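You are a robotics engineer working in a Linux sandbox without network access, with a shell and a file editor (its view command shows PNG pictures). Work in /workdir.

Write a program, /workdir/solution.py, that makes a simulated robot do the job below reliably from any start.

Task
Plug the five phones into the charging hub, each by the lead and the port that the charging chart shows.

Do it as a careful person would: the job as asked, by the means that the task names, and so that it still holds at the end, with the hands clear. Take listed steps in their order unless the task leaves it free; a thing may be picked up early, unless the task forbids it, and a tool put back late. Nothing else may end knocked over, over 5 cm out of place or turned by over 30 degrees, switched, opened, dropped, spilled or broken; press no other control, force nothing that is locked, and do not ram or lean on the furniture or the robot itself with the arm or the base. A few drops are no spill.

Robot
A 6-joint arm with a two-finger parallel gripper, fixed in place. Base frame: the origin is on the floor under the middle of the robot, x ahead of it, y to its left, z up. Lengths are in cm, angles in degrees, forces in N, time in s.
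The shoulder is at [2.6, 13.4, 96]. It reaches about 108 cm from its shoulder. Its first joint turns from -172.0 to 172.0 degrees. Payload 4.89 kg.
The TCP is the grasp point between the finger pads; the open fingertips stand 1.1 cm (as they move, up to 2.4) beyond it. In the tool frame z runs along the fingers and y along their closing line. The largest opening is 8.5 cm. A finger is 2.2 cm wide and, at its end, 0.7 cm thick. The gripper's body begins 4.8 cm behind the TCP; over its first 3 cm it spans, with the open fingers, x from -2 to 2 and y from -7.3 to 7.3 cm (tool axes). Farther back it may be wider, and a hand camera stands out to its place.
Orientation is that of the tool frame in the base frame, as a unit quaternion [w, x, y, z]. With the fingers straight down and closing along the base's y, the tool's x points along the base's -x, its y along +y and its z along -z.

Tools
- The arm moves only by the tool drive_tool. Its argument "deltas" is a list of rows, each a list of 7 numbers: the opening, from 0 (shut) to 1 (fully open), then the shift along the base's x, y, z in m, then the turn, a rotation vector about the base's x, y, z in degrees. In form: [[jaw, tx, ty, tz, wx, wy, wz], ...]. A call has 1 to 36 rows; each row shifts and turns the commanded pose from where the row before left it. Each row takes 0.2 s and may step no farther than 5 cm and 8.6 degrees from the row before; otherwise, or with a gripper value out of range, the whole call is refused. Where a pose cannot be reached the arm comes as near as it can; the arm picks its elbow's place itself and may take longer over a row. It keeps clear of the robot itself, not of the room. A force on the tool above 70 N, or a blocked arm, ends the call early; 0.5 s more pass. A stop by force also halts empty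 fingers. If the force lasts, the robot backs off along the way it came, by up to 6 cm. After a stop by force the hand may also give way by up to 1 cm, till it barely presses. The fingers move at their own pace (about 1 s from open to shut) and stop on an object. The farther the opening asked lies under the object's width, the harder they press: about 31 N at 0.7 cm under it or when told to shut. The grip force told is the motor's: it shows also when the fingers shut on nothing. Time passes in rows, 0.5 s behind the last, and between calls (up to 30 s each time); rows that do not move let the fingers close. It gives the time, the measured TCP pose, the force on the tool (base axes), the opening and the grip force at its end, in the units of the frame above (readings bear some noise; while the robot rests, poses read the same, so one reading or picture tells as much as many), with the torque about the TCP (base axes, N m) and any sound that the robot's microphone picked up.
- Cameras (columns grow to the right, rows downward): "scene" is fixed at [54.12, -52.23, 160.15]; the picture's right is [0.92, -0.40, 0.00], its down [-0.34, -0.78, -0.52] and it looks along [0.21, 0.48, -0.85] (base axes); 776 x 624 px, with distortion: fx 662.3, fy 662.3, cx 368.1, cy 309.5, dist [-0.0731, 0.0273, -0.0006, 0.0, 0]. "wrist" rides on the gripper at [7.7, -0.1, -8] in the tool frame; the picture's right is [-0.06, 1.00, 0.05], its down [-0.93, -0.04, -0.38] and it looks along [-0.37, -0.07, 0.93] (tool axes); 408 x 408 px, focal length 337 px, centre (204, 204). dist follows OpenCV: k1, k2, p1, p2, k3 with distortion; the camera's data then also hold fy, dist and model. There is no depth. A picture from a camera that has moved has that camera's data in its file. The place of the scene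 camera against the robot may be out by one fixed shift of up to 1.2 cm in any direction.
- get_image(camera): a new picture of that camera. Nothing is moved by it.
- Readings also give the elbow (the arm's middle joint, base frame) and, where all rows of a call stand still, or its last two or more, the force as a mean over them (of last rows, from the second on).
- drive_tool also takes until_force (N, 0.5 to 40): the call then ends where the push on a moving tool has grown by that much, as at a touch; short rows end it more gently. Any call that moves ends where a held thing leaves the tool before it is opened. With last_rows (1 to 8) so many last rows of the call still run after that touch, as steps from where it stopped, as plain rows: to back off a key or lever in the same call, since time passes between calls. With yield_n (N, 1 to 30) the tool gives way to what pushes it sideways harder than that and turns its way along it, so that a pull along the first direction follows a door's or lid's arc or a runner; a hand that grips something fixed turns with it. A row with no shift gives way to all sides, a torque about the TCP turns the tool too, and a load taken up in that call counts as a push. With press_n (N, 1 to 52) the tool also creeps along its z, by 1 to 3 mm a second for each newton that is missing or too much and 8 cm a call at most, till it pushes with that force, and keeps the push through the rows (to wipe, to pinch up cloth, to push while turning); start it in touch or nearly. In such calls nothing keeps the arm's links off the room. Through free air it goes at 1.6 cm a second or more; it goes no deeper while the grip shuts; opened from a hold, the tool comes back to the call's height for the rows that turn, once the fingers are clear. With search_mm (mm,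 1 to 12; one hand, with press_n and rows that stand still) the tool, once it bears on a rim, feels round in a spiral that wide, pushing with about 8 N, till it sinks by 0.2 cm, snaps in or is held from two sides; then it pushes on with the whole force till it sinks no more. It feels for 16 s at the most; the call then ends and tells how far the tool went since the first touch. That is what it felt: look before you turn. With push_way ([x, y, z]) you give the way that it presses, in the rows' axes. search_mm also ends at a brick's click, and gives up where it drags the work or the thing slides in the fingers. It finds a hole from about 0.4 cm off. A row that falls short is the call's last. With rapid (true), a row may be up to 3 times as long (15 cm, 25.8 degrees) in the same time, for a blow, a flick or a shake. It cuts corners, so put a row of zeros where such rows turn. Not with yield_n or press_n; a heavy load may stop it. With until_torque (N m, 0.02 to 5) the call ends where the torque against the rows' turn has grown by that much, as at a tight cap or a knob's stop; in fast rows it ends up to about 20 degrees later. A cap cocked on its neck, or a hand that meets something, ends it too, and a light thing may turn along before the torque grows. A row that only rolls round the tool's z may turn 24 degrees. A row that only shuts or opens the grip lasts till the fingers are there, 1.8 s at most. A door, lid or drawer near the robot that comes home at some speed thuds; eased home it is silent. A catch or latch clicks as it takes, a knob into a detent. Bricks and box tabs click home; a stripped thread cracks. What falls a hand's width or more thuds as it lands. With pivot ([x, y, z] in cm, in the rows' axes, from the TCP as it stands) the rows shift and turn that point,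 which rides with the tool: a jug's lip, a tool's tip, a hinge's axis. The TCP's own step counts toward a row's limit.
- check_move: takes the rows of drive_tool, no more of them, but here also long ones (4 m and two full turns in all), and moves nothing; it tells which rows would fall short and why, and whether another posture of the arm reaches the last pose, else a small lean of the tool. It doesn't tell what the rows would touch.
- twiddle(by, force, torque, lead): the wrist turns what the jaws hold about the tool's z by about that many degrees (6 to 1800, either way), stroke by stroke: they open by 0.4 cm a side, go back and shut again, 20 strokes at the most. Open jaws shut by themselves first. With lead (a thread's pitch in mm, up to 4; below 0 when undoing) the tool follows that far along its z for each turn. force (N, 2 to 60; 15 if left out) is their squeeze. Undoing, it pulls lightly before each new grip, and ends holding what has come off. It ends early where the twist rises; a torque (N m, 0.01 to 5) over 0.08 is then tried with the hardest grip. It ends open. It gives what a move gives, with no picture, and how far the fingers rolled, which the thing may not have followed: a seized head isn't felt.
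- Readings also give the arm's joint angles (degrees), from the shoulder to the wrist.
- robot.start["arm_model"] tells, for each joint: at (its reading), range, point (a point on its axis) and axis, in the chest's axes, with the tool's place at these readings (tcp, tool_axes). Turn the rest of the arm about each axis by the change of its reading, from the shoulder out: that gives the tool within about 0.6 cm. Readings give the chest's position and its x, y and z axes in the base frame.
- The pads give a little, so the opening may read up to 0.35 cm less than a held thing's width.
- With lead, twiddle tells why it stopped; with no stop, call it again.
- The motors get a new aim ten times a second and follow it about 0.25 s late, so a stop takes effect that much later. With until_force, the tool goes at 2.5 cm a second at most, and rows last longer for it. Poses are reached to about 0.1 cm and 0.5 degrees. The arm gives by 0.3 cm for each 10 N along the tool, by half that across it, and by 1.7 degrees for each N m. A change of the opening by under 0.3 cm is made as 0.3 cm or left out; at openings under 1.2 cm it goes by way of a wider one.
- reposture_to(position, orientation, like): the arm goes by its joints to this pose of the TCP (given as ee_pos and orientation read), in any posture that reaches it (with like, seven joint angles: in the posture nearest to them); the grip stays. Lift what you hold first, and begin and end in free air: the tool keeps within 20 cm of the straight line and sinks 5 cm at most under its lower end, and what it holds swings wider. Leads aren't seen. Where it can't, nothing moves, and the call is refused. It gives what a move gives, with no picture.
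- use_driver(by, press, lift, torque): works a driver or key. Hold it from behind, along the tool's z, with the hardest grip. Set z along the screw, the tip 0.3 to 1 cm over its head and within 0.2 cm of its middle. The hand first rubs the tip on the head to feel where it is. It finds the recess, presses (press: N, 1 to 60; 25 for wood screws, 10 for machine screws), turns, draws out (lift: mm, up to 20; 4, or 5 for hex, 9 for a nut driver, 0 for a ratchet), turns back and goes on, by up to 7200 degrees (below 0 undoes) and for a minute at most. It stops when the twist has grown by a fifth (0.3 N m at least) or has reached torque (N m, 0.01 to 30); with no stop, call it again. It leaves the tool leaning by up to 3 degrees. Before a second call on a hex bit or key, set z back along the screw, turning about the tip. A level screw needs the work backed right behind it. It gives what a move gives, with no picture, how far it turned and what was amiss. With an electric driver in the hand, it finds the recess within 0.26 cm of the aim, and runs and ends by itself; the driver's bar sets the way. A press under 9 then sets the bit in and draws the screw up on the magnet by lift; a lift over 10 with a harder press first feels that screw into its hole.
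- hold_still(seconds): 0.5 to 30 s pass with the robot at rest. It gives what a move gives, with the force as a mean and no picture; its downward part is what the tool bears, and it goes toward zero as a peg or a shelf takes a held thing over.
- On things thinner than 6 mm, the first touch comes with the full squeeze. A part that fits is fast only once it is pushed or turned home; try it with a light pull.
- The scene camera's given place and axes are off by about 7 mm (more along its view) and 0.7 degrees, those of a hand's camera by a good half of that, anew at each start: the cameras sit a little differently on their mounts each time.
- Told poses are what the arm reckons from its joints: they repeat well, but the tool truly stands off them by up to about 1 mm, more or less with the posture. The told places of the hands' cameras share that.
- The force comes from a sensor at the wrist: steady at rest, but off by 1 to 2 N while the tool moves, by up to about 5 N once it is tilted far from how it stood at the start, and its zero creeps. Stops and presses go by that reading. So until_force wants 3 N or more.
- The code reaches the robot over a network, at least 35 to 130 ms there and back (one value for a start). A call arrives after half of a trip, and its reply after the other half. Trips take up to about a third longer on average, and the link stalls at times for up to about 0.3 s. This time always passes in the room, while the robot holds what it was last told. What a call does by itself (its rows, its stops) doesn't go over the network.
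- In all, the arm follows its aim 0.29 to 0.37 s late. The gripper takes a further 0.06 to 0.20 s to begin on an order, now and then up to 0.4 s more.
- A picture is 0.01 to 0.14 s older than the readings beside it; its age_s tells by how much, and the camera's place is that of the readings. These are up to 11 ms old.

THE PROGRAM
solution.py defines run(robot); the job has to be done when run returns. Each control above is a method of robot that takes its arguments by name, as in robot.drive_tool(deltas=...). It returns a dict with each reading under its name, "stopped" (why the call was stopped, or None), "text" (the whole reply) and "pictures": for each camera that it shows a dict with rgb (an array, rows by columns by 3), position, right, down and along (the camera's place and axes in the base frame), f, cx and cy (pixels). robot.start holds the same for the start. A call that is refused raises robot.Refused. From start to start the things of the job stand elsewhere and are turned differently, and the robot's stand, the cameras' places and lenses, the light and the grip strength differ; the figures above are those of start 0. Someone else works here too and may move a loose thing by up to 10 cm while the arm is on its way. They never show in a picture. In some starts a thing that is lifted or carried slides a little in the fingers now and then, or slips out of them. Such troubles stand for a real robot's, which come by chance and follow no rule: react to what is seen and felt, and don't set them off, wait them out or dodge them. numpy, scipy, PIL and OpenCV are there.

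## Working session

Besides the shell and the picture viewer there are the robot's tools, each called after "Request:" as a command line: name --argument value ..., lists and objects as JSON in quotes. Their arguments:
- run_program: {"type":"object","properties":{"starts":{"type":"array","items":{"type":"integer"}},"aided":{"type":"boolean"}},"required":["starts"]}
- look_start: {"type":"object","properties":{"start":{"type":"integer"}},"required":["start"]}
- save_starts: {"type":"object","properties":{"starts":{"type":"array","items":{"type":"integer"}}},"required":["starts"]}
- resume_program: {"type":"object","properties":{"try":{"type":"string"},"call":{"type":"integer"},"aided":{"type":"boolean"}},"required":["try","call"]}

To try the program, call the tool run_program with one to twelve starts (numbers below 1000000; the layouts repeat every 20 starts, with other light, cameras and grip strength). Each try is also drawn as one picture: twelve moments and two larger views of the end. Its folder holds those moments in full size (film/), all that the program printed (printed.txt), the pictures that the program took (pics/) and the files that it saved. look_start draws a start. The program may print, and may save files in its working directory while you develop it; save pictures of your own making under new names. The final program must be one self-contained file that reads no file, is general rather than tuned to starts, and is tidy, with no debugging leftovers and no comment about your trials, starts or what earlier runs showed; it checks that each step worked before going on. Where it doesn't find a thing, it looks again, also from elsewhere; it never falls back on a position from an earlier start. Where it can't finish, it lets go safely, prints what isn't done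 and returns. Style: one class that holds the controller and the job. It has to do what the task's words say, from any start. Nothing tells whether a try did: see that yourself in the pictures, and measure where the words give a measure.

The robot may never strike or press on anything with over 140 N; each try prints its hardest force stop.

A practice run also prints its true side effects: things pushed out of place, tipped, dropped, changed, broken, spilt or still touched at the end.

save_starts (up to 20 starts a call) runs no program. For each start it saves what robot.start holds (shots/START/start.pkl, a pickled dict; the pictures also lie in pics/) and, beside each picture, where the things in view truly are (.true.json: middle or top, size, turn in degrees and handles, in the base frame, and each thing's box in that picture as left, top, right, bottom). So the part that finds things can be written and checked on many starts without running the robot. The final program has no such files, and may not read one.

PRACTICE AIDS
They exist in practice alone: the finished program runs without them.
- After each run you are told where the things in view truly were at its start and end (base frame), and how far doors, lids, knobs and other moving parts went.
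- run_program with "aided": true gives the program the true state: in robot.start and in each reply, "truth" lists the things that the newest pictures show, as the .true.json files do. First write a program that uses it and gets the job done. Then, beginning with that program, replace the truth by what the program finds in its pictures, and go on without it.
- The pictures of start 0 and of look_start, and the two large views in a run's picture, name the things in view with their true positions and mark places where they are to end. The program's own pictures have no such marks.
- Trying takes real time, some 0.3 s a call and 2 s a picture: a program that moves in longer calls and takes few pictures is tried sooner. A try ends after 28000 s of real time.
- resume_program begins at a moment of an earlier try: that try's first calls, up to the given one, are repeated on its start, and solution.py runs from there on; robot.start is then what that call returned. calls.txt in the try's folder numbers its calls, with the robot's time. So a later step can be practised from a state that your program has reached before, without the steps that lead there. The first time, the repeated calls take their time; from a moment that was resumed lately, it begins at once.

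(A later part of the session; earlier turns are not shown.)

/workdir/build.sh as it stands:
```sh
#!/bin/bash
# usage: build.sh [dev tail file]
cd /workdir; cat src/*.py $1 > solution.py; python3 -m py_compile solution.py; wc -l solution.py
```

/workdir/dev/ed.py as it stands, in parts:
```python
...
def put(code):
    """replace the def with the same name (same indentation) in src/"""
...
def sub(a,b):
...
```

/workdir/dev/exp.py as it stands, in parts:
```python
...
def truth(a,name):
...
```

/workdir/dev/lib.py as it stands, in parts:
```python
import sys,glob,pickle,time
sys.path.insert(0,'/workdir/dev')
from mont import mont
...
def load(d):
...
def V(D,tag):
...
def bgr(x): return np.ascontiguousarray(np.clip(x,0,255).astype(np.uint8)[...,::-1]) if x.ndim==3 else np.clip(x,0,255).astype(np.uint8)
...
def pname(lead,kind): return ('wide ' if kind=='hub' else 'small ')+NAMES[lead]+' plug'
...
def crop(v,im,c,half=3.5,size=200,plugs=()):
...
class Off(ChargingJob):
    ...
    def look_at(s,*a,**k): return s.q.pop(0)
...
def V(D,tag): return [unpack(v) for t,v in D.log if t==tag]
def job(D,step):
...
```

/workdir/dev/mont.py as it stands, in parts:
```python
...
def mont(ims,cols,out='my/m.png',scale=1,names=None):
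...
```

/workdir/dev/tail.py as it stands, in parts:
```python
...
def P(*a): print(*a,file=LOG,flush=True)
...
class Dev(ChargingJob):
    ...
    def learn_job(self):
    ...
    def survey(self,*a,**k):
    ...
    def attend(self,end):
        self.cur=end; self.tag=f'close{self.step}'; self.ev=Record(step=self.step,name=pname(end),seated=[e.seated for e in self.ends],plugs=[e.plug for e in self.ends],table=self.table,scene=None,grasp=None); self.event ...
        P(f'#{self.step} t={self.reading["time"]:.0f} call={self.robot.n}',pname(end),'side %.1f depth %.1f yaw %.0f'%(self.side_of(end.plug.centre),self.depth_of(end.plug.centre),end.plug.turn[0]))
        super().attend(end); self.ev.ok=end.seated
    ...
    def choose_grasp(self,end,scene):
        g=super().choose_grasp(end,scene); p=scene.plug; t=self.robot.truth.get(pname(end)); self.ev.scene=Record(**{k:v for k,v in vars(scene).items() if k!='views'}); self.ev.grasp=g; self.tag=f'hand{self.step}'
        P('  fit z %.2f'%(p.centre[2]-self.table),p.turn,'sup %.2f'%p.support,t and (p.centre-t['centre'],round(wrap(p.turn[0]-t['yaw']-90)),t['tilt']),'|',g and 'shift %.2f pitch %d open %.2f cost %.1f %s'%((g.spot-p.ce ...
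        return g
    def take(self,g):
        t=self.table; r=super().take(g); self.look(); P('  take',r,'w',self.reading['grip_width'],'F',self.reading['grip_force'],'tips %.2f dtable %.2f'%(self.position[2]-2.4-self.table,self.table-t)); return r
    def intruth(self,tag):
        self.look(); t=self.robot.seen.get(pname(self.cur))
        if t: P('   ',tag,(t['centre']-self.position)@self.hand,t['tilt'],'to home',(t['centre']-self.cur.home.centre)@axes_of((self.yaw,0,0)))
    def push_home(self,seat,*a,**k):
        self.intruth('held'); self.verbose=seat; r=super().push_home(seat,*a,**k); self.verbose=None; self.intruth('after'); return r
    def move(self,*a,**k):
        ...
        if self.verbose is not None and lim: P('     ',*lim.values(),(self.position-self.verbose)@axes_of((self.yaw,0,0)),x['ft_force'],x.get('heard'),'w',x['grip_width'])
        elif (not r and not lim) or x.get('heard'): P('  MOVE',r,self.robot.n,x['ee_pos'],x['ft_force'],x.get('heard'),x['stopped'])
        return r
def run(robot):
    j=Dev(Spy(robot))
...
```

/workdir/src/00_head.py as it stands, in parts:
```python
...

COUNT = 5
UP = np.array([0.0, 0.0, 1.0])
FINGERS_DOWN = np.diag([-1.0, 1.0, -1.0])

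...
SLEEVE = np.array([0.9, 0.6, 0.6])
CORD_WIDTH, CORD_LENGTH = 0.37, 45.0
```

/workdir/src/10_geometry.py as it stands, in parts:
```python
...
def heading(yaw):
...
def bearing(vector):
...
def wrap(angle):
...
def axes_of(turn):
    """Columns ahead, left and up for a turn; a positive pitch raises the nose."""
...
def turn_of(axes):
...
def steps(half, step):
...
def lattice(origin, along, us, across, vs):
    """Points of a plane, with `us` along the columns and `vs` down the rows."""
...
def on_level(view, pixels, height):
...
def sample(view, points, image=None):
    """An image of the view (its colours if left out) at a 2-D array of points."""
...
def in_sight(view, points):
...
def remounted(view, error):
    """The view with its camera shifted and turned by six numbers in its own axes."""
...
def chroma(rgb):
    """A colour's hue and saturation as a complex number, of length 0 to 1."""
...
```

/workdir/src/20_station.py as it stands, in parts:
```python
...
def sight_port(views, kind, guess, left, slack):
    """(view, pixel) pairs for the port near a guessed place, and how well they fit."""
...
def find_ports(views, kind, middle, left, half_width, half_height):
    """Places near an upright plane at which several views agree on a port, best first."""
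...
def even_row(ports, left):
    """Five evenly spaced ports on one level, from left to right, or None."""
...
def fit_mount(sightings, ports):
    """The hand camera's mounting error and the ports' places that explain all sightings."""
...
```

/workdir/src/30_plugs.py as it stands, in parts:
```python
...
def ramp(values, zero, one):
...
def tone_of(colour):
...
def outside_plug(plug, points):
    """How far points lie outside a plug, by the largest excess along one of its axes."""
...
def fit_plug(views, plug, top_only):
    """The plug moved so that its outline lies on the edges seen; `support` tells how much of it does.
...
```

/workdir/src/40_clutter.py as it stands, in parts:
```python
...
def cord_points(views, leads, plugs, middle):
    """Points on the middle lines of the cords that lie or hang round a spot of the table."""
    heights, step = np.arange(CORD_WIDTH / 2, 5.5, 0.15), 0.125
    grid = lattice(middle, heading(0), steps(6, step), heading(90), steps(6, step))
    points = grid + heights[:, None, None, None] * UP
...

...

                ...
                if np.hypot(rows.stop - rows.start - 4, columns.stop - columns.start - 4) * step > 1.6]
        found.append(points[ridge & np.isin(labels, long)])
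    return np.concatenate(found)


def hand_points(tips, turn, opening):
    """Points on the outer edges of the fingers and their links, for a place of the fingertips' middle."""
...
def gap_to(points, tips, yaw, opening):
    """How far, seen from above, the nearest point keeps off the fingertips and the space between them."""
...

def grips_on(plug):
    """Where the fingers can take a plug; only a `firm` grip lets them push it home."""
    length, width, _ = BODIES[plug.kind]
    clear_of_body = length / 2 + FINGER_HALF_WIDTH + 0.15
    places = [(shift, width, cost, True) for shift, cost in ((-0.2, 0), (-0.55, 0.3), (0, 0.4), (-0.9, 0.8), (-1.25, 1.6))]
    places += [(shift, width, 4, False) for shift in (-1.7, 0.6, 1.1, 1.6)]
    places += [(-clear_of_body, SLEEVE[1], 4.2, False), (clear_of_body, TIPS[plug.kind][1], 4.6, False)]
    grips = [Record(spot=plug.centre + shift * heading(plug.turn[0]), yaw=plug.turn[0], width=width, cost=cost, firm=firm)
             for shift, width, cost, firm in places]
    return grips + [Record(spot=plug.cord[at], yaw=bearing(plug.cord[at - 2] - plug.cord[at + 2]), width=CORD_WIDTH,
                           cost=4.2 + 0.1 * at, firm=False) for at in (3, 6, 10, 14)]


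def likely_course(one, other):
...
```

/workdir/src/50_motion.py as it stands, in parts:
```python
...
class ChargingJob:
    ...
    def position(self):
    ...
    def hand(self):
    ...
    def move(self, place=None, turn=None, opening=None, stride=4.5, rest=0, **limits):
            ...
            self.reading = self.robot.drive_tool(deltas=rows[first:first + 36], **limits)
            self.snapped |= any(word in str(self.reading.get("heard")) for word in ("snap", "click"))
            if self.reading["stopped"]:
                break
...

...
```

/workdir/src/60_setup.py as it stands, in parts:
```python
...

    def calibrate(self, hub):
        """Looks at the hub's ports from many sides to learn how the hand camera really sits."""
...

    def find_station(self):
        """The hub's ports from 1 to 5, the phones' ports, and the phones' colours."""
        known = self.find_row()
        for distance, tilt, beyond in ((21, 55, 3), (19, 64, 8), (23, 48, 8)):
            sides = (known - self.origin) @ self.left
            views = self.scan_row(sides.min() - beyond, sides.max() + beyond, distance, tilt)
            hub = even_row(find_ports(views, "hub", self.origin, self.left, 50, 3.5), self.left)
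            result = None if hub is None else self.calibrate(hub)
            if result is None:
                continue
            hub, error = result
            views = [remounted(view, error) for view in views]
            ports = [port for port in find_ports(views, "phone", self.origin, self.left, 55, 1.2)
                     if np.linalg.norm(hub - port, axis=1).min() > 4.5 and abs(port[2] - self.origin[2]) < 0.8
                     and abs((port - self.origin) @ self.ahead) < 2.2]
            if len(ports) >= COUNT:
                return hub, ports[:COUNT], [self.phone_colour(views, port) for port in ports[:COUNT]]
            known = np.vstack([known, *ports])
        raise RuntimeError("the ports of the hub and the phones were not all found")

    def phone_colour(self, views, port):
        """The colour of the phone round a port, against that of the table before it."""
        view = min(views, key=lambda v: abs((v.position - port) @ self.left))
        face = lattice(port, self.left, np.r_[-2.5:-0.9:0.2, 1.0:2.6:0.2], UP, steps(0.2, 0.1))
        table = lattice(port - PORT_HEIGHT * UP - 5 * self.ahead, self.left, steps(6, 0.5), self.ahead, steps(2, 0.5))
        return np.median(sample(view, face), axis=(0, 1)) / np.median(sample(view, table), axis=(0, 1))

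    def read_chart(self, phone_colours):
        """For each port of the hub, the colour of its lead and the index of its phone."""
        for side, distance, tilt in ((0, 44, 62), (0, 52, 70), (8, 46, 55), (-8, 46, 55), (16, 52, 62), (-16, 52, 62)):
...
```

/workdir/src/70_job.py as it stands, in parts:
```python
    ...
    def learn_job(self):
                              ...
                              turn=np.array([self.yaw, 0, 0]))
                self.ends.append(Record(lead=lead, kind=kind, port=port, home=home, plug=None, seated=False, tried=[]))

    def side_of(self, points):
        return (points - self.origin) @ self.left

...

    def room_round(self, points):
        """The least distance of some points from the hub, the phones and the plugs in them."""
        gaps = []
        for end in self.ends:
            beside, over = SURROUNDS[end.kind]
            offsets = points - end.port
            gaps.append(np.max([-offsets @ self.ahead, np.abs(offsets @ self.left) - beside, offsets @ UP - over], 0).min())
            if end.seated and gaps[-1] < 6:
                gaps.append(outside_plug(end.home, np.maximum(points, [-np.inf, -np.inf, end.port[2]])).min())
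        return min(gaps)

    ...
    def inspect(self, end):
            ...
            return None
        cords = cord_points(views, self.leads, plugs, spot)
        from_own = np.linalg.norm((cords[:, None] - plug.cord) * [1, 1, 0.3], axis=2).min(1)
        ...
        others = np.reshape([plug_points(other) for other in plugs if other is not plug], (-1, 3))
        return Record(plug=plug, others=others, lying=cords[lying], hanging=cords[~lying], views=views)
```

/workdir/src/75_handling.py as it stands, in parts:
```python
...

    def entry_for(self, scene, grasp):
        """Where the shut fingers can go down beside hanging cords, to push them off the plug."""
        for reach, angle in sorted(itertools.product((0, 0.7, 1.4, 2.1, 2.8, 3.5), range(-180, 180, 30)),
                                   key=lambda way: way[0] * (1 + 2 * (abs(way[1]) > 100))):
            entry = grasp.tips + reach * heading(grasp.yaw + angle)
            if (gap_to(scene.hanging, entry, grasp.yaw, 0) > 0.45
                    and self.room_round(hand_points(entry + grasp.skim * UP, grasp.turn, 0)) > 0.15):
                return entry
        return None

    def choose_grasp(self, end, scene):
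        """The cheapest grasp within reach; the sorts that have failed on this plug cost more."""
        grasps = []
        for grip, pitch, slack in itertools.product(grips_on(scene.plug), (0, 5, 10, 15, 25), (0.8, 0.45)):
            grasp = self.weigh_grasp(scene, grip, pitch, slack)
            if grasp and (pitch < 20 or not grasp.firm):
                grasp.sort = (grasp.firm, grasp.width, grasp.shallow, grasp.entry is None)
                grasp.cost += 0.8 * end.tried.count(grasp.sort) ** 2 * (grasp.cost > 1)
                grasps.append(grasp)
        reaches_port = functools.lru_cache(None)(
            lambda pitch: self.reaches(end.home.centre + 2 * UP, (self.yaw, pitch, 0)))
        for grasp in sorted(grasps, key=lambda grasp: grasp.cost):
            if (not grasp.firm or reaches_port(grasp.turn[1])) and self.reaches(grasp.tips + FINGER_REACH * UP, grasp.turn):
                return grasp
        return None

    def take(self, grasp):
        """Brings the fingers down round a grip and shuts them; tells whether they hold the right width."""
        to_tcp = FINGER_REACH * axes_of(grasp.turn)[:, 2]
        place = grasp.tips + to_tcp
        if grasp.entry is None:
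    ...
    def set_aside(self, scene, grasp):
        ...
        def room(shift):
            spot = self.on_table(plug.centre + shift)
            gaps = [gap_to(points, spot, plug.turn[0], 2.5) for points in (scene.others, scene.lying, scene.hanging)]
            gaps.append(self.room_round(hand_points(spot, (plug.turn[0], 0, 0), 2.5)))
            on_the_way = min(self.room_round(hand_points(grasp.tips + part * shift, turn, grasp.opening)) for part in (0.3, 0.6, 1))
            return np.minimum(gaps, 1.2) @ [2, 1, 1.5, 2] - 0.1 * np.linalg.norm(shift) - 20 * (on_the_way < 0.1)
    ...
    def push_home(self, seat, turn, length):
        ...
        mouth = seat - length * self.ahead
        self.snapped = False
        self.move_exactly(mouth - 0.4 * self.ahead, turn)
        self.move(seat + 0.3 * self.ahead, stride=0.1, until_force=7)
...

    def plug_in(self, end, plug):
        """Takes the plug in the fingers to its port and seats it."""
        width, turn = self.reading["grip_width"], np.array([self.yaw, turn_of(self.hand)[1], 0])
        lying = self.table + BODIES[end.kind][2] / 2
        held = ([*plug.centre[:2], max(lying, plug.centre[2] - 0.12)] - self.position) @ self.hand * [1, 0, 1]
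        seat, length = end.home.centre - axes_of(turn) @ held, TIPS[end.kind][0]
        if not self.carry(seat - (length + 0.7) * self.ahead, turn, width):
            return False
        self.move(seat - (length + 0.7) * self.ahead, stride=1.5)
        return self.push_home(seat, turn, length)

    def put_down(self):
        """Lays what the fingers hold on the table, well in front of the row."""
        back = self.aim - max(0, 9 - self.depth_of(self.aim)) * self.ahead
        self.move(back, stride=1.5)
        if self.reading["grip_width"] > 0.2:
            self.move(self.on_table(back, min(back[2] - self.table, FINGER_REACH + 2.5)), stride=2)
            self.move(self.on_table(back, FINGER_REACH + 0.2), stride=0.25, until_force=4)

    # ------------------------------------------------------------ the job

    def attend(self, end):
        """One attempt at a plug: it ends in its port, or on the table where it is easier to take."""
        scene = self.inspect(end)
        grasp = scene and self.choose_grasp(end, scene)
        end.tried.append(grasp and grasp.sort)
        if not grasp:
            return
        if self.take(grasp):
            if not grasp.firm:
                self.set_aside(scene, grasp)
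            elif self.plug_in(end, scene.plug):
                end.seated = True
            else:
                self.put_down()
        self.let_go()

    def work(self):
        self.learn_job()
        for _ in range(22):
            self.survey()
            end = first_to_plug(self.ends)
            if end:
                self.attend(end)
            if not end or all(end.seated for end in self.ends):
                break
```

```bash
cd /workdir && cat > /tmp/e.py <<'EOF'
import sys; sys.path.insert(0,'/workdir/dev')
from ed import *
put('''
    def calibrate(self, views, hub, ports):
        """Learns from many views of the ports how the hand camera really sits, and corrects all by it."""
        sightings = [sight_port(views, "hub", port, self.left, 1.0)[0] for port in hub]
        sightings += [sight_port(views, "phone", port, self.left, 0.4)[0] for port in ports]
        error, places, misfit = fit_mount(sightings, [*hub, *ports])
        if misfit > 0.6 or np.linalg.norm(error[:3]) > 2:
            return views, None, ports
        self.mount_error = self.mount_error + error
        self.eye = remounted(self.eye, error)
        self.set_front(places[:COUNT].mean(0), places[0] - places[COUNT - 1])
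        return [remounted(view, error) for view in views], places[:COUNT], places[COUNT:]
''')
sub('''    def calibrate(self''','''    def orbit(self, point):
        """Pictures of one point of the row from many sides."""
        return [self.look_at(point, distance, tilt, yaw, roll, lean=22) for distance, tilt, yaw, roll in (
            (19, 65, 0, 0), (20, 55, 30, 0), (20, 42, 20, -20), (20, 55, 0, -25), (20, 38, 0, 0),
            (20, 55, 0, 25), (20, 42, -20, 20), (20, 55, -30, 0), (17, 50, 0, 0))]

    def calibrate(self''')
put('''
    def find_station(self):
        """The hub's ports from 1 to 5, the phones' ports, and the phones' colours."""
        known, views = self.find_row(), []
        for distance, tilt, beyond in ((21, 55, 3), (19, 64, 8), (23, 48, 8)):
            sides = self.side_of(known)
            scan = self.scan_row(sides.min() - beyond, sides.max() + beyond, distance, tilt)
            hub = even_row(find_ports(scan, "hub", self.origin, self.left, 50, 3.5), self.left)
            if hub is not None:
                views, hub, _ = self.calibrate(views + scan + self.orbit(hub.mean(0)), hub, [])
            if hub is None:
                continue
            ports = [port for port in find_ports(views, "phone", self.origin, self.left, 55, 1.2)
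                     if np.linalg.norm(hub - port, axis=1).min() > 4.5 and abs(port[2] - self.origin[2]) < 0.8
                     and abs((port - self.origin) @ self.ahead) < 2.2]
            if len(ports) >= COUNT:
                views, hub, ports = self.calibrate(views, hub, ports[:COUNT])
                if hub is not None:
                    return hub, ports, [self.phone_colour(views, port) for port in ports]
            known = np.vstack([known, *ports])
        raise RuntimeError("the ports of the hub and the phones were not all found")
''')
put('''
    def phone_colour(self, views, port):
        """The colour of the phone round a port, against that of the table before it."""
        face = lattice(port, self.left, np.r_[-2.5:-0.9:0.2, 1.0:2.6:0.2], UP, steps(0.2, 0.1))
        table = lattice(port - PORT_HEIGHT * UP - 5 * self.ahead, self.left, steps(6, 0.5), self.ahead, steps(2, 0.5))
        view = max(views, key=lambda v: in_sight(v, face).mean() * in_sight(v, table).mean()
                   - 0.01 * abs((v.position - port) @ self.left))
        return np.median(sample(view, face), axis=(0, 1)) / np.median(sample(view, table), axis=(0, 1))
''')
EOF
python3 /tmp/e.py
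cat > dev/t2.py <<'EOF'
from lib import *
for r in ('011_start7','011_start0','011_start5','011_start16'):
    D=load(r); vs=V(D,'station'); j=Off.__new__(Off); j.set_front(D.origin,heading(D.yaw+90)); j.mount_error=np.zeros(6); j.eye=vs[0]
    n=next(i for i in range(10,30) if abs((on_level(vs[i],vs[i].centre,D.origin[2])-D.origin)@j.left)<4 and abs((on_level(vs[i-1],vs[i].centre,D.origin[2])-D.origin)@j.left)>15)
    j.find_row=lambda:np.array([D.origin]); j.scan_row=lambda *a:vs[5:n]; j.orbit=lambda p:vs[n+1:n+10]; t=time.time()
    hub,ports,cols=j.find_station(); print(r,time.time()-t,j.yaw,j.mount_error*[1,1,1,57,57,57],np.angle(chroma(cols),deg=True)); A=axes_of((j.yaw,0,0)); allp=np.vstack([hub,ports]); rows=[]
    for ev in D.events:
        if ev.ok:
            c=np.array(V(D,f'hand{ev.step}')[-1].truth[ev.name]['centre']); p=allp[np.linalg.norm(allp-c,axis=1).argmin()]; rows.append(np.r_[j.side_of(p),(c-p)@A])
    if rows: print(np.array(sorted(rows,key=lambda r:r[0])).T)
ims=[]
for r,s in (('011_start0',4),('011_start0',9),('011_start0',10),('011_start16',10),('011_start16',4),('011_start5',9)):
    D=load(r)
    for v in V(D,f'hand{s}')[:3]: ims.append(crop(v,bgr(v.rgb),v.tcp-v.hand[:,2]*2,2.8,250))
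mont(ims,6,scale=1)
EOF
python3 dev/t2.py
```

```text
011_start7 9.35806655883789 -6.2589979567357545 [ 0.46  0.03  0.26 -0.23  0.52  0.06] [ -90.27   53.65   98.85  -11.96 -135.45]
011_start0 10.35741639137268 -0.7750454399856324 [ 0.03  0.27 -0.19 -0.17 -0.27  0.18] [  43.67   44.74  -95.9   -26.03 -144.18]
[[-31.81 -22.99 -14.18  -7.    -3.5   -0.     3.5    7.01  14.09  22.9 ]
 [ -1.27  -1.29  -1.3   -1.2   -1.35  -1.4   -1.24  -1.29  -1.23  -1.25]
 [ -0.05   0.03   0.03  -0.05   0.05   0.05   0.05   0.04   0.06   0.05]
 [  0.01   0.02   0.01  -0.01  -0.11  -0.01  -0.02  -0.02  -0.11  -0.12]]
011_start5 10.072644710540771 -3.2696887198014792 [-0.14  0.1   0.86  0.65 -0.06  0.23] [  70.46   52.16  -91.4   -15.37 -139.89]
[[-31.33 -14.61  -6.99  -3.49  -0.     3.49   6.99  14.31  22.66]
 [ -1.19  -1.25  -1.17  -1.17  -1.16  -1.18  -1.17  -1.21  -1.18]
 [ -0.16  -0.15  -0.09  -0.08  -0.07  -0.06  -0.04  -0.12  -0.06]
 [ -0.05   0.26   0.02   0.01   0.01   0.02   0.01   0.15   0.04]]
011_start16 9.928635358810425 -0.4829336221035163 [ 0.09 -0.01 -0.8   0.59  0.24  0.14] [  49.15  -97.6  -126.6   -28.48 -136.84]
[[-32.2  -23.01 -13.82  -7.    -3.5   -0.     3.5    7.01  13.92  23.1 ]
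 [ -1.37  -1.44  -1.41  -1.24  -1.36  -1.29  -1.23  -1.26  -1.44  -1.4 ]
 [ -0.03  -0.02  -0.01  -0.01  -0.02  -0.02  -0.02  -0.02  -0.04  -0.02]
 [  0.07   0.07  -0.04   0.03  -0.08   0.03   0.03   0.03   0.06   0.04]]
```

View /workdir/my/m.png

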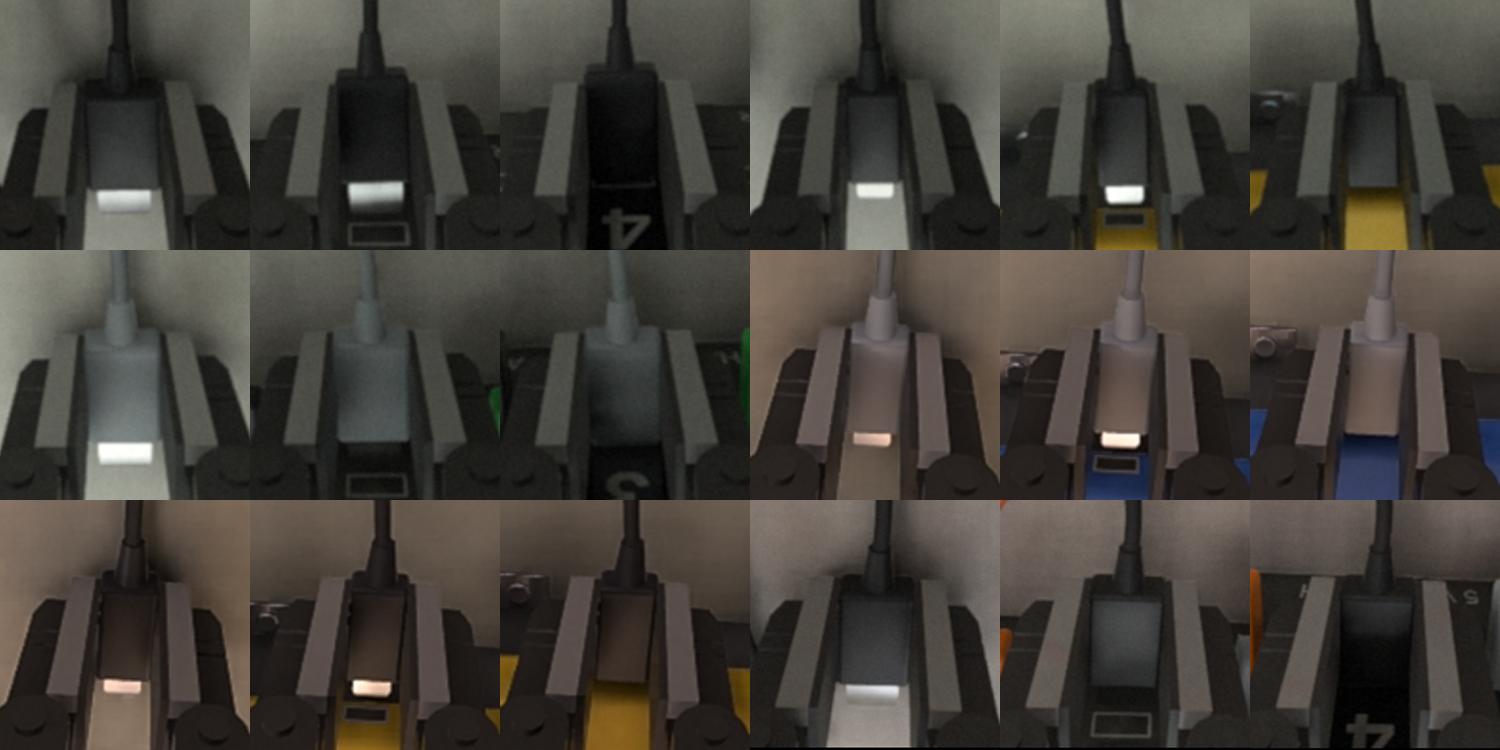

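```bash
cd /workdir && cat > dev/t2.py <<'EOF'
from lib import *
D=load('011_start16'); R=lambda v:bgr(v.rgb)[::-1,::-1].copy()
ims=[R(v) for v in V(D,'survey15')[1:4]]+[R(v) for v in V(D,'hand15')]
mont(ims,3,scale=1.1)
EOF
python3 dev/t2.py
```

```text
(no output)
```

View /workdir/my/m.png

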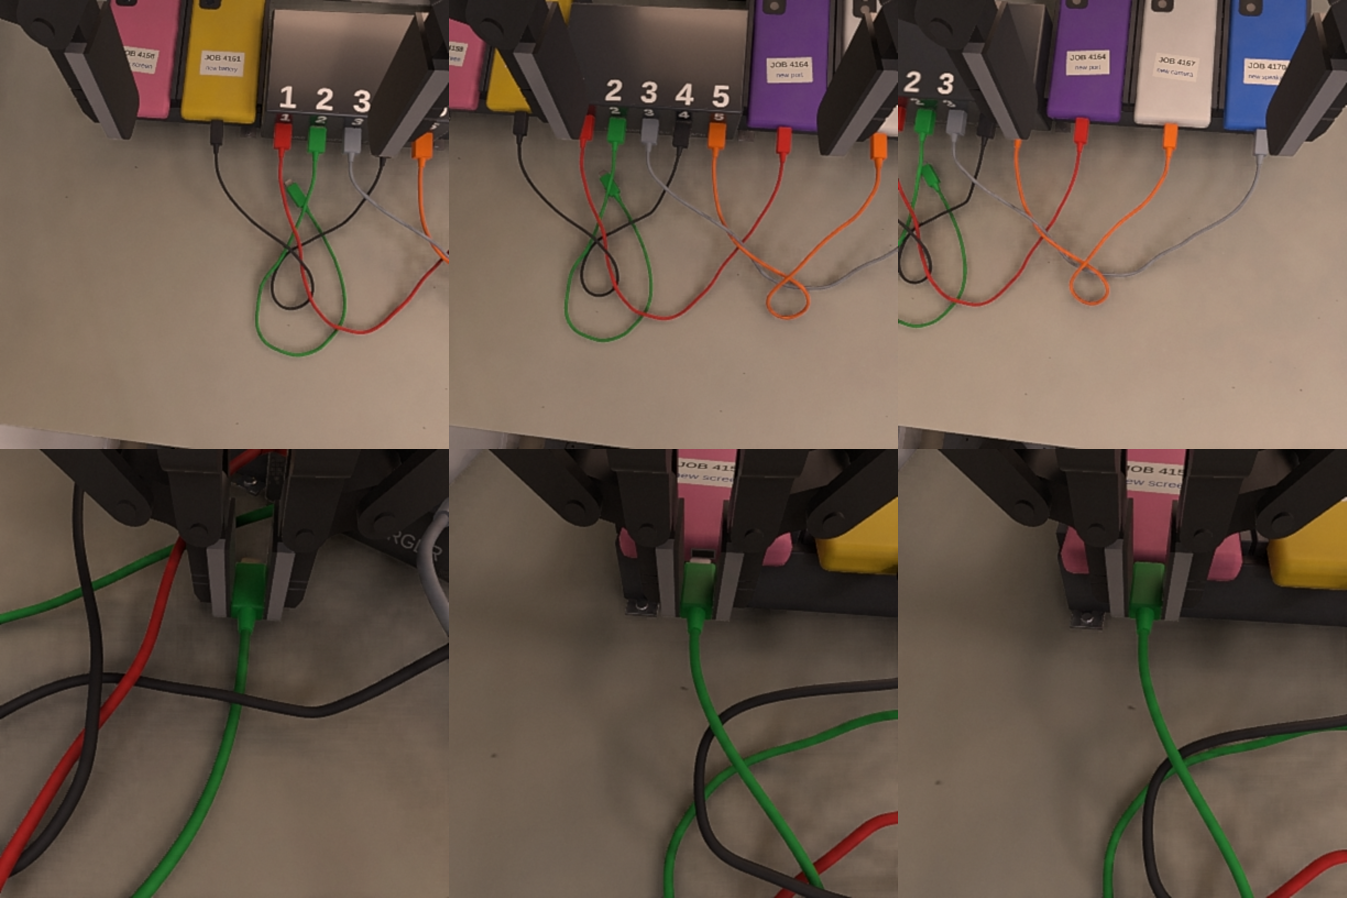

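```bash
cd /workdir && cat > /tmp/e.py <<'EOF'
import sys; sys.path.insert(0,'/workdir/dev')
from ed import *
sub('''            self.snapped |= any(word in str(self.reading.get("heard")) for word in ("snap", "click"))
''','''            self.snapped |= "snap" in str(self.reading.get("heard"))
            self.popped |= "pop" in str(self.reading.get("heard"))
''')
sub('''        self.snapped = False
        self.mount_error''','''        self.snapped = self.popped = False
        self.mount_error''')
sub('''                self.ends.append(Record(lead=lead, kind=kind, port=port, home=home, plug=None, seated=False, tried=[]))
''','''                self.ends.append(Record(lead=lead, kind=kind, port=port, home=home, plug=None, seated=False,
                                        tries=0, snags=0, failed_grasps=[]))
            self.ends[-1].mate, self.ends[-2].mate = self.ends[-2:]
''')
sub('''        found.append(points[ridge & np.isin(labels, long)])
    return np.concatenate(found)''','''        found += [points[ridge & (labels == label)] for label in long]
    return np.vstack([np.zeros((0, 3))] + [cord for cord in found
                                           if all(outside_plug(plug, cord).max() > 0.6 for plug in plugs)])''')
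sub("grid = lattice(middle, heading(0), steps(6, step), heading(90), steps(6, step))","grid = lattice(middle, heading(0), steps(7.5, step), heading(90), steps(7.5, step))")
sub("cords = cord_points(views, self.leads, plugs, spot)","cords = cord_points(views, self.leads, plugs, spot - 1.5 * heading(plug.turn[0]))")
sub("cost=4.2 + 0.1 * at, firm=False) for at in (3, 6, 10, 14)]","cost=4.2 + 0.01 * at ** 2, firm=False) for at in (3, 6, 9, 12, 15)]")
put('''
def first_to_plug(ends, side_of, depth_of):
    """The loose end to take first, so that cords already laid get least in the way of later ones."""
    loose = [end for end in ends if end.plug and not end.seated and end.tries < MOST_TRIES]
    if not loose:
        return None
    centres, ports = np.array([end.plug.centre for end in loose]), np.array([end.port for end in loose])
    cramped, known = ramp(depth_of(centres), 9, 3), {}

    def hindrance(one, other):
        """How much the cord between two plugs would cover each loose end, or get caught on its cord."""
        if (id(one), id(other)) not in known:
            course = likely_course(one, other)
            gaps = np.linalg.norm((course[:, None] - centres)[..., :2], axis=2)
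            own = np.array([end.plug is other for end in loose])
            low, high = side_of(course).min(), side_of(course).max()
            inside = ramp(np.maximum(low - side_of(centres), side_of(centres) - high), 3, -1) * ~own
            known[id(one), id(other)] = (ramp(np.where(own, gaps[:-8].min(0), gaps.min(0)), 6, 2) * (1 + 3 * cramped)
                                         + inside * (0.15 + ramp(np.maximum(low - side_of(ports), side_of(ports) - high), 0, 30)))
        return known[id(one), id(other)]

    @functools.lru_cache(None)
    def trouble(left):
        if not left:
            return 0.0, None
        waiting, costs, choices = {id(loose[index]) for index in left}, np.zeros(len(loose)), []
        for end in ends:
            if id(end) not in waiting and (end.seated or end.plug):
                costs += hindrance(end.home, end.mate.plug) if id(end.mate) in waiting else hindrance(end.home, end.mate.home) / 2
        for index in left:
            end = loose[index]
            cost = costs[index] + 0.3 * max(0, end.tries - 3) * len(left)
            if id(end.mate) in waiting:
                stretch = np.linalg.norm(end.port - end.mate.plug.centre) / CORD_LENGTH
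                cost += stretch ** 2 * (0.6 + 4 * ramp(depth_of(end.mate.plug.centre), 8, 3))
            choices.append((cost + trouble(left - {index})[0], index))
        return min(choices)

    return loose[trouble(frozenset(range(len(loose))))[1]]
''')
sub("COUNT = 5\n","COUNT = 5\nMOST_TRIES = 9              # at any one plug\n")
put('''
    def room_round(self, points):
        """The least distance of some points from the hub, the phones and the plugs in them."""
        offsets = (points[:, None] - [end.port for end in self.ends]) @ axes_of((self.yaw, 0, 0))
        beyond = np.stack([-offsets[..., 0], np.abs(offsets[..., 1]), offsets[..., 2]], -1)
        casings = [(0, *SURROUNDS[end.kind]) for end in self.ends]
        plugs = [BODIES[end.kind] * [1, 0.5, 0.5] + [SLEEVE[0] + 0.6, 0, 0] if end.seated else (0, 0, 0) for end in self.ends]
        return min((beyond - casings).max(-1).min(), (beyond - plugs).max(-1).min())
''')
put('''
    def weigh_grasp(self, scene, grip, pitch, skew, slack, shallow):
        """A grasp worked out from a grip, with a cost for all that is in its way; None if it has no room."""
        middle, slant = self.unwound(bearing(grip.spot) - 10, grip.spot), np.radians(abs(skew))
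        yaw = np.clip(self.unwound(grip.yaw + skew, grip.spot), middle - 168, middle + 168)
        opening = max(grip.width / np.cos(slant) + 2 * FINGER_HALF_WIDTH * np.tan(slant) + slack, 1.25)
        tips = self.on_table(grip.spot, FINGER_HALF_WIDTH * np.sin(np.radians(pitch)))
        if shallow and grip.height < 0.7 or self.room_round(hand_points(tips, (yaw, pitch, 0), opening)) < 0.15:
            return None
        others, lying, hanging = (gap_to(points, tips, yaw, opening) for points in (scene.others, scene.lying, scene.hanging))
        firm = grip.firm and not skew and pitch < 20
        cost = (max(grip.cost, 4 * (not firm)) + 0.05 * pitch + slant + 1.5 * (0.8 - slack) + 0.5 * ramp(others, 0.6, 0)
                + 12 * ramp(others, 0.12, -0.3) + (1.5 if shallow else 4 * (lying < 0.2)) + 1.5 * (hanging < 0.3))
        return Record(tips=tips, turn=np.array([yaw, pitch, 0]), opening=opening, width=grip.width, firm=firm,
                      shallow=shallow, covered=hanging < 0.3, entry=None, cost=cost)
''')
put('''
    def entry_for(self, scene, grasp):
        """Where the shut fingers can go down beside hanging cords to push them off the plug, and the cost."""
        yaw, ways = grasp.turn[0], []
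        stiffness = 1 + 5 * ramp(self.depth_of(scene.hanging), 8, 4)
        too_low = scene.hanging[scene.hanging[:, 2] < self.table + scene.skim - 0.2]
        for reach, angle in itertools.product((0, 0.7, 1.4, 2.1, 2.8, 3.5), range(-180, 180, 30)):
            way = heading(yaw + angle)
            if gap_to(scene.hanging, grasp.tips + reach * way, yaw, 0) > 0.45:
                offsets = (scene.hanging - grasp.tips - np.arange(0, reach, 0.35)[:, None, None] * way) @ axes_of((yaw, 0, 0))
                pushed = 0.35 * (np.abs(offsets[..., :2]) < [FINGER_HALF_WIDTH, FINGER_THICKNESS]).all(-1).sum(0)
                ways.append(((0.15 + 0.3 * (abs(angle) > 100)) * reach + 0.3 * (pushed * stiffness).max(initial=0), reach, angle))
        for cost, reach, angle in sorted(ways)[:12]:
            entry = grasp.tips + reach * heading(yaw + angle)
            if all(self.room_round(hand_points(tips + scene.skim * UP, grasp.turn, 0)) > 0.15
                   for tips in (entry, (entry + grasp.tips) / 2)):
                return entry, cost + 1.5 * (gap_to(too_low, grasp.tips, yaw, grasp.opening) < 0)
        return None, 7.0
''')
put('''
    def choose_grasp(self, end, scene):
        """The cheapest grasp within reach; those like one that has failed on this plug cost more."""
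        options = itertools.product(grips_on(scene.plug), (0, 5, 10, 15, 25), (0, -20, 20, -40, 40), (0.8, 0.45), (False, True))
        grasps, best = list(filter(None, (self.weigh_grasp(scene, *option) for option in options))), None
        for grasp, failed in itertools.product(grasps, end.failed_grasps):
            if np.linalg.norm(grasp.tips - failed.tips) < 1.2:
                grasp.cost += 1 + 2 * (grasp.shallow == failed.shallow)
        reaches_port = functools.lru_cache(None)(lambda pitch: self.reaches(end.home.centre + 2 * UP, (self.yaw, pitch, 0)))
        for grasp in sorted(grasps, key=lambda grasp: grasp.cost)[:150]:
            if best and best.cost <= grasp.cost:
                break
            if grasp.covered:
                grasp.entry, extra = self.entry_for(scene, grasp)
                grasp.cost += extra
            if ((not best or grasp.cost < best.cost) and (not grasp.firm or reaches_port(grasp.turn[1]))
                    and self.reaches(grasp.tips + FINGER_REACH * UP, grasp.turn)):
                best = grasp
        return best
''')
put('''
def grips_on(plug):
    """Where the fingers can take a plug; only a `firm` grip lets them push it home."""
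    body = BODIES[plug.kind]
    past_body = body[0] / 2 + FINGER_HALF_WIDTH + 0.15
    places = [(shift, body, cost) for shift, cost in ((-0.2, 0), (-0.55, 0.3), (0, 0.4), (-0.9, 0.8), (-1.25, 1.6),
                                                      (-1.7, 4), (0.6, 4), (1.1, 4), (1.6, 4.1))]
    places += [(-past_body, SLEEVE, 4.3), (past_body, TIPS[plug.kind], 4.6)]
    grips = [Record(spot=plug.centre + shift * heading(plug.turn[0]), yaw=plug.turn[0], width=size[1], height=size[2],
                    cost=cost, firm=cost < 4) for shift, size, cost in places]
    return grips + [Record(spot=plug.cord[at], yaw=bearing(plug.cord[at - 2] - plug.cord[at + 2]), width=CORD_WIDTH,
                           height=CORD_WIDTH, cost=4.2 + 0.01 * at ** 2, firm=False) for at in (3, 6, 9, 12, 15)]
''')
sub('''lying=cords[lying], hanging=cords[~lying], views=views)''','''lying=cords[lying], hanging=cords[~lying],
                      skim=max(0.9, plug.centre[2] - self.table + BODIES[plug.kind][2] / 2 - 0.1) + 0.12)''')
put('''
    def take(self, grasp, skim):
        """Brings the fingers down round a grip and shuts them; tells whether they hold the right width."""
        to_tcp = FINGER_REACH * axes_of(grasp.turn)[:, 2]
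        place, sweeping = grasp.tips + to_tcp, grasp.entry is not None
        entry = grasp.entry + to_tcp if sweeping else place
        self.travel(entry + 6 * UP, grasp.turn, 0 if sweeping else grasp.opening)
        if not (self.move(entry + (skim + 0.6) * UP, until_force=8) and self.move_exactly(self.aim)):
            return False
        if sweeping:
            if not (self.move(entry + skim * UP, stride=0.3, until_force=6)
                    and self.move(place + skim * UP, stride=0.4, until_force=5)):
                return False
            self.move(opening=grasp.opening)
        self.move(place + (CORD_WIDTH + 0.06) * UP, stride=0.25, until_force=5)
        if self.position[2] > place[2] + 0.6:
            return False
        if not grasp.shallow:
            self.move(place - 0.4 * UP, stride=0.07, until_force=3.5)
            if abs(self.position[2] - place[2]) < 0.22 and grasp.opening < 2.6:
                self.table += self.position[2] - place[2]
            self.move([*place[:2], self.position[2] + 0.09], grasp.turn)
        self.move(opening=0)
        self.move(rest=1)
        return max(grasp.width - 0.25, 0.1) < self.reading["grip_width"] < grasp.width + 0.16
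''')
sub('''            gaps = [gap_to(points, spot, plug.turn[0], 2.5) for points in (scene.others, scene.lying, scene.hanging)]
            gaps.append(self.room_round(hand_points(spot, (plug.turn[0], 0, 0), 2.5)))
''','''            gaps = [gap_to(points, spot, turn[0], 2.5) for points in (scene.others, scene.lying, scene.hanging)]
            gaps.append(self.room_round(hand_points(spot, (plug.turn[0], 0, 0), 2.5)))
''')
put('''
    def carry(self, end, place, turn):
        """Brings the held plug over a place before the row; gives up if it is lost or its cord snags.

        A lead whose other end is fast is first drawn up high, out from under the cords that cross it.
        """
        width, low = self.reading["grip_width"], FINGER_REACH + 7.5
        limits = {"until_force": 4 + 2 * end.snags} if any(other.seated for other in self.ends) else {}
        back, high = self.aim - max(0, 12 - self.depth_of(self.aim)) * self.ahead, low
        if end.mate.seated or end.snags:
            other = end.mate.home if end.mate.seated or not end.mate.plug else end.mate.plug
            spare = (0.85 * CORD_LENGTH) ** 2 - np.sum((back - other.centre)[:2] ** 2)
            high = np.sqrt(np.clip(spare, low ** 2, 28 ** 2))
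        for stop, height, stop_turn in ((self.aim, low, self.turn), (back, high, turn),
                                        (place - 8 * self.ahead, low, turn), (place, low, turn)):
            arrived = self.move(self.on_table(stop, height), stop_turn, stride=2.5, **limits)
            if not self.holds(width):
                return False
            if not arrived and self.reading["stopped"]:
                end.snags += 1
                self.move(self.on_table(back, low), stride=2.5, **limits)
                return False
        return True
''')
put('''
    def push_home(self, end, seat, turn):
        """Pushes the held plug from just before its port into it; tells whether it snapped in."""
        mouth, usual = seat - TIPS[end.kind][0] * self.ahead, PUSHES[end.kind]
        self.snapped = False
        self.move(mouth - 0.7 * self.ahead, turn, until_force=8)
        self.move_exactly(mouth - 0.4 * self.ahead, turn)
        self.move(seat + 0.3 * self.ahead, stride=0.1, until_force=7)
        if (self.position - mouth) @ self.ahead > 0.15:
            self.move(self.aim + ((seat - self.aim) @ self.ahead + 1.2) * self.ahead, stride=0.2, until_force=usual)
        for push in (usual + 6, 45):
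            if not self.snapped and np.linalg.norm(np.cross(self.position - seat, self.ahead)) < 0.45:
                self.move(rest=4, press_n=push, search_mm=3, push_way=self.ahead.tolist())
                self.aim, self.turn = self.position, self.measured_turn()
            if (self.position - mouth) @ self.ahead < 0.3:
                break
        return self.snapped
''')
sub("CORD_WIDTH, CORD_LENGTH = 0.37, 45.0\n",'''CORD_WIDTH, CORD_LENGTH = 0.37, 45.0
PUSHES = {"hub": 22, "phone": 13}           # the first force tried to seat a plug
''')
put('''
    def plug_in(self, end, plug):
        """Takes the plug in the fingers to its port and seats it."""
        width, turn = self.reading["grip_width"], np.array([self.yaw, turn_of(self.hand)[1], 0])
        lying = self.table + BODIES[end.kind][2] / 2
        held = ([*plug.centre[:2], max(lying, plug.centre[2] - 0.15)] - self.position) @ self.hand * [1, 0, 1]
        seat = end.home.centre - axes_of(turn) @ held
        before = (TIPS[end.kind][0] + 0.7) * self.ahead
        if not self.carry(end, seat - before, turn):
            return False
        for rise in (0, 0.45, -0.35):
            if self.push_home(end, seat + rise * UP, turn):
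                return True
            self.move(self.aim + ((seat - before - self.aim) @ self.ahead) * self.ahead, stride=0.5)
            if not self.holds(width):
                break
        return False
''')
put('''
    def attend(self, end):
        """One attempt at a plug: it ends in its port, or on the table where it is easier to take."""
        end.tries += 1
        if end.tries > 2:
            self.find_port_again(end)
        scene = self.inspect(end)
        grasp = scene and self.choose_grasp(end, scene)
        if not grasp:
            return
        if not self.take(grasp, scene.skim):
            end.failed_grasps.append(grasp)
        elif not grasp.firm:
            self.set_aside(scene, grasp)
        elif self.plug_in(end, scene.plug):
            end.seated = True
        else:
            self.put_down()
        self.let_go()
''')
sub('''    # ------------------------------------------------------------ the job
''','''    # ------------------------------------------------------------ checking

    def find_port_again(self, end):
        """Measures a port anew, in case its phone or the hub has been shifted."""
        views = [self.look_at(end.port + side * self.left, 19, 52, lean=20) for side in (-5, 0, 5)]
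        for port in find_ports(views, end.kind, end.port, self.left, 1.5, 0.8):
            if np.linalg.norm(port - end.port) > 0.25:
                end.home.centre, end.port = end.home.centre + port - end.port, port
            return

    def standing_out(self, end, views):
        """How far a plug stands out of its port, or None if it isn't there."""
        views = [view for view in views if abs(self.side_of(view.position) - self.side_of(end.port)) < 9]
        guesses = (Record(**{**vars(end.home), "centre": end.home.centre - out * self.ahead}) for out in (0, 0.4, 0.8, -0.5))
        plug = max((fit_plug(views, guess, tone_of(self.leads[end.lead]) == "pale") for guess in guesses),
                   key=lambda plug: plug.support)
        offset = end.home.centre - plug.centre
        return offset @ self.ahead if plug.support > 0.35 and np.linalg.norm(np.cross(offset, self.ahead)) < 1.0 else None

    def press_in(self, end, out):
        """Takes hold of a plug that sits in its port and pushes it fully home."""
        width, height = BODIES[end.kind][1:]
        tips = end.home.centre - (out + 0.3) * self.ahead - height / 2 * UP
        turn = next(((self.yaw, pitch, 0) for pitch in (0, 7) if self.reaches(tips + FINGER_REACH * UP, (self.yaw, pitch, 0))),
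                    (self.yaw, 15, 0))
        place = tips + FINGER_REACH * axes_of(turn)[:, 2]
        self.travel(place + 3 * UP, turn, width + 0.7)
        if self.move(place, stride=0.3, until_force=4):
            self.move(opening=0)
            self.move(place + (out + 1.3) * self.ahead, stride=0.15, until_force=PUSHES[end.kind] + 4)
        self.let_go()

    def check_ports(self):
        """Looks at each plug that was seated and mends what it can; tells whether all were found home."""
        seated = [end for end in self.ends if end.seated]
        sides = self.side_of(np.array([end.port for end in self.ends]))
        stops = [side for side in np.linspace(sides.min() - 3.5, sides.max() + 3.5, 10)
                 if any(abs(side - self.side_of(end.port)) < 7.5 for end in seated)]
        views = [self.look_for_leads(self.on_table(self.origin - 3 * self.ahead + side * self.left), 25) for side in stops]
        outs = [self.standing_out(end, views) for end in seated]
        allowed = min(0.25, max(outs, default=0)) if self.popped and None not in outs else 0.25
        self.popped = False
        for end, out in zip(seated, outs):
            if out is None:
                end.seated = False
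                self.find_port_again(end)
            elif out >= allowed:
                self.press_in(end, out)
        return all(out is not None and out < allowed for out in outs)

    # ------------------------------------------------------------ the job
''')
put('''
    def work(self):
        self.learn_job()
        misses = checks = 0
        while misses < 4 and checks < 4:
            if all(end.seated for end in self.ends):
                checks += 1
                if self.check_ports():
                    return
            elif self.popped:
                self.check_ports()
            else:
                self.survey(shift=(0, 6, -6, 12)[misses])
                end = first_to_plug(self.ends, self.side_of, self.depth_of)
                misses = 0 if end else misses + 1
                if end:
                    self.attend(end)
''')
s=open('/workdir/dev/tail.py').read()
s=s.replace("def take(self,g):","def take(self,g,*a):").replace("super().take(g)","super().take(g,*a)").replace("(g.spot-p.centre)@heading(p.turn[0]),g.turn[1]","(g.tips-p.centre)@heading(p.turn[0]),wrap(g.turn[0]-p.turn[0]),g.turn[1]").replace("shift %.2f pitch","shift %.2f skew %d pitch")
s=s.replace("def push_home(self,seat,*a,**k):","def push_home(self,end,seat,*a,**k):").replace("super().push_home(seat,","super().push_home(end,seat,")
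s=s.replace("def run(robot):","""    def check_ports(self):
        self.tag=f'check{self.step}'; self.outs=[]; r=super().check_ports(); P('  CHECK' if r else '  !!CHECK',*self.outs); return r
    def standing_out(self,end,views):
        r=super().standing_out(end,views); t=self.robot.truth.get(pname(end)); self.outs.append('%s%d %s/%s'%(end.kind[0],end.lead,'None' if r is None else '%.2f'%r,t and '%.2f'%((end.home.centre-t['centre'])@self.ahead))); return r
    def find_port_again(self,end):
        t=self.tag; self.tag='port'; p=end.port; super().find_port_again(end); self.tag=t; P('  port moved',end.port-p)
def run(robot):""")
s=s.replace("if t: P('   ',tag,","if t: P('  !! ' if abs(t['tilt']-90)>6 or t['yaw']>0 else '   ',tag,t['yaw'],")
s=s.replace("elif (not r and not lim) or x.get('heard'):","elif (not r and lim.get('until_force',9)!=3.5) or x.get('heard'):").replace("x.get('heard'),x['stopped'])","x.get('heard'),(x['stopped'] or '')[11:75])")
open('/workdir/dev/tail.py','w').write(s)
s=open('/workdir/dev/lib.py').read().replace('g.yaw','g.turn[0]'); open('/workdir/dev/lib.py','w').write(s)
EOF
python3 /tmp/e.py; ./build.sh dev/tail.py; cat > dev/t2.py <<'EOF'
from lib import *
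for r,s in (('011_start16',7),('011_start16',15),('011_start5',10),('011_start0',1),('011_start5',8)):
    D=load(r); j,ev,end=job(D,s); end.failed_grasps=[]; j.q=V(D,f'close{s}'); t=time.time(); sc=j.inspect(end); t1=time.time(); g=j.choose_grasp(end,sc); print(r,s,t1-t,time.time()-t1,g and (g.tips-sc.plug.centre,g.turn,g.opening,g.cost,g.firm,g.shallow,g.entry))
EOF
python3 dev/t2.py
```

```text
1296 solution.py
011_start16 7 0.6682875156402588 0.40183019638061523 (array([-4.67, -1.9 , -0.51]), array([22.5,  0. ,  0. ]), 1.25, np.float64(5.01), False, False, None)
011_start16 15 0.6342000961303711 0.5260858535766602 (array([-0.72, -0.54, -0.23]), array([36.93, 10.  ,  0.  ]), np.float64(2.05), np.float64(4.864100072195254), True, False, array([64.19, -9.98, 73.37]))
011_start5 10 0.6574914455413818 0.3876841068267822 (array([-0.19, -0.52, -0.11]), array([49.69, 15.  ,  0.  ]), np.float64(2.9309567309805358), np.float64(5.0990658503988655), False, False, None)
011_start0 1 0.669501543045044 0.4175558090209961 (array([-0.19,  0.07, -0.42]), array([-21.92,   5.  ,   0.  ]), np.float64(2.5), np.float64(0.25), True, False, None)
011_start5 8 0.728543758392334 0.4492948055267334 (array([-3.31,  0.84, -0.42]), array([-12.3,   0. ,   0. ]), 1.25, np.float64(4.29), False, False, None)
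```

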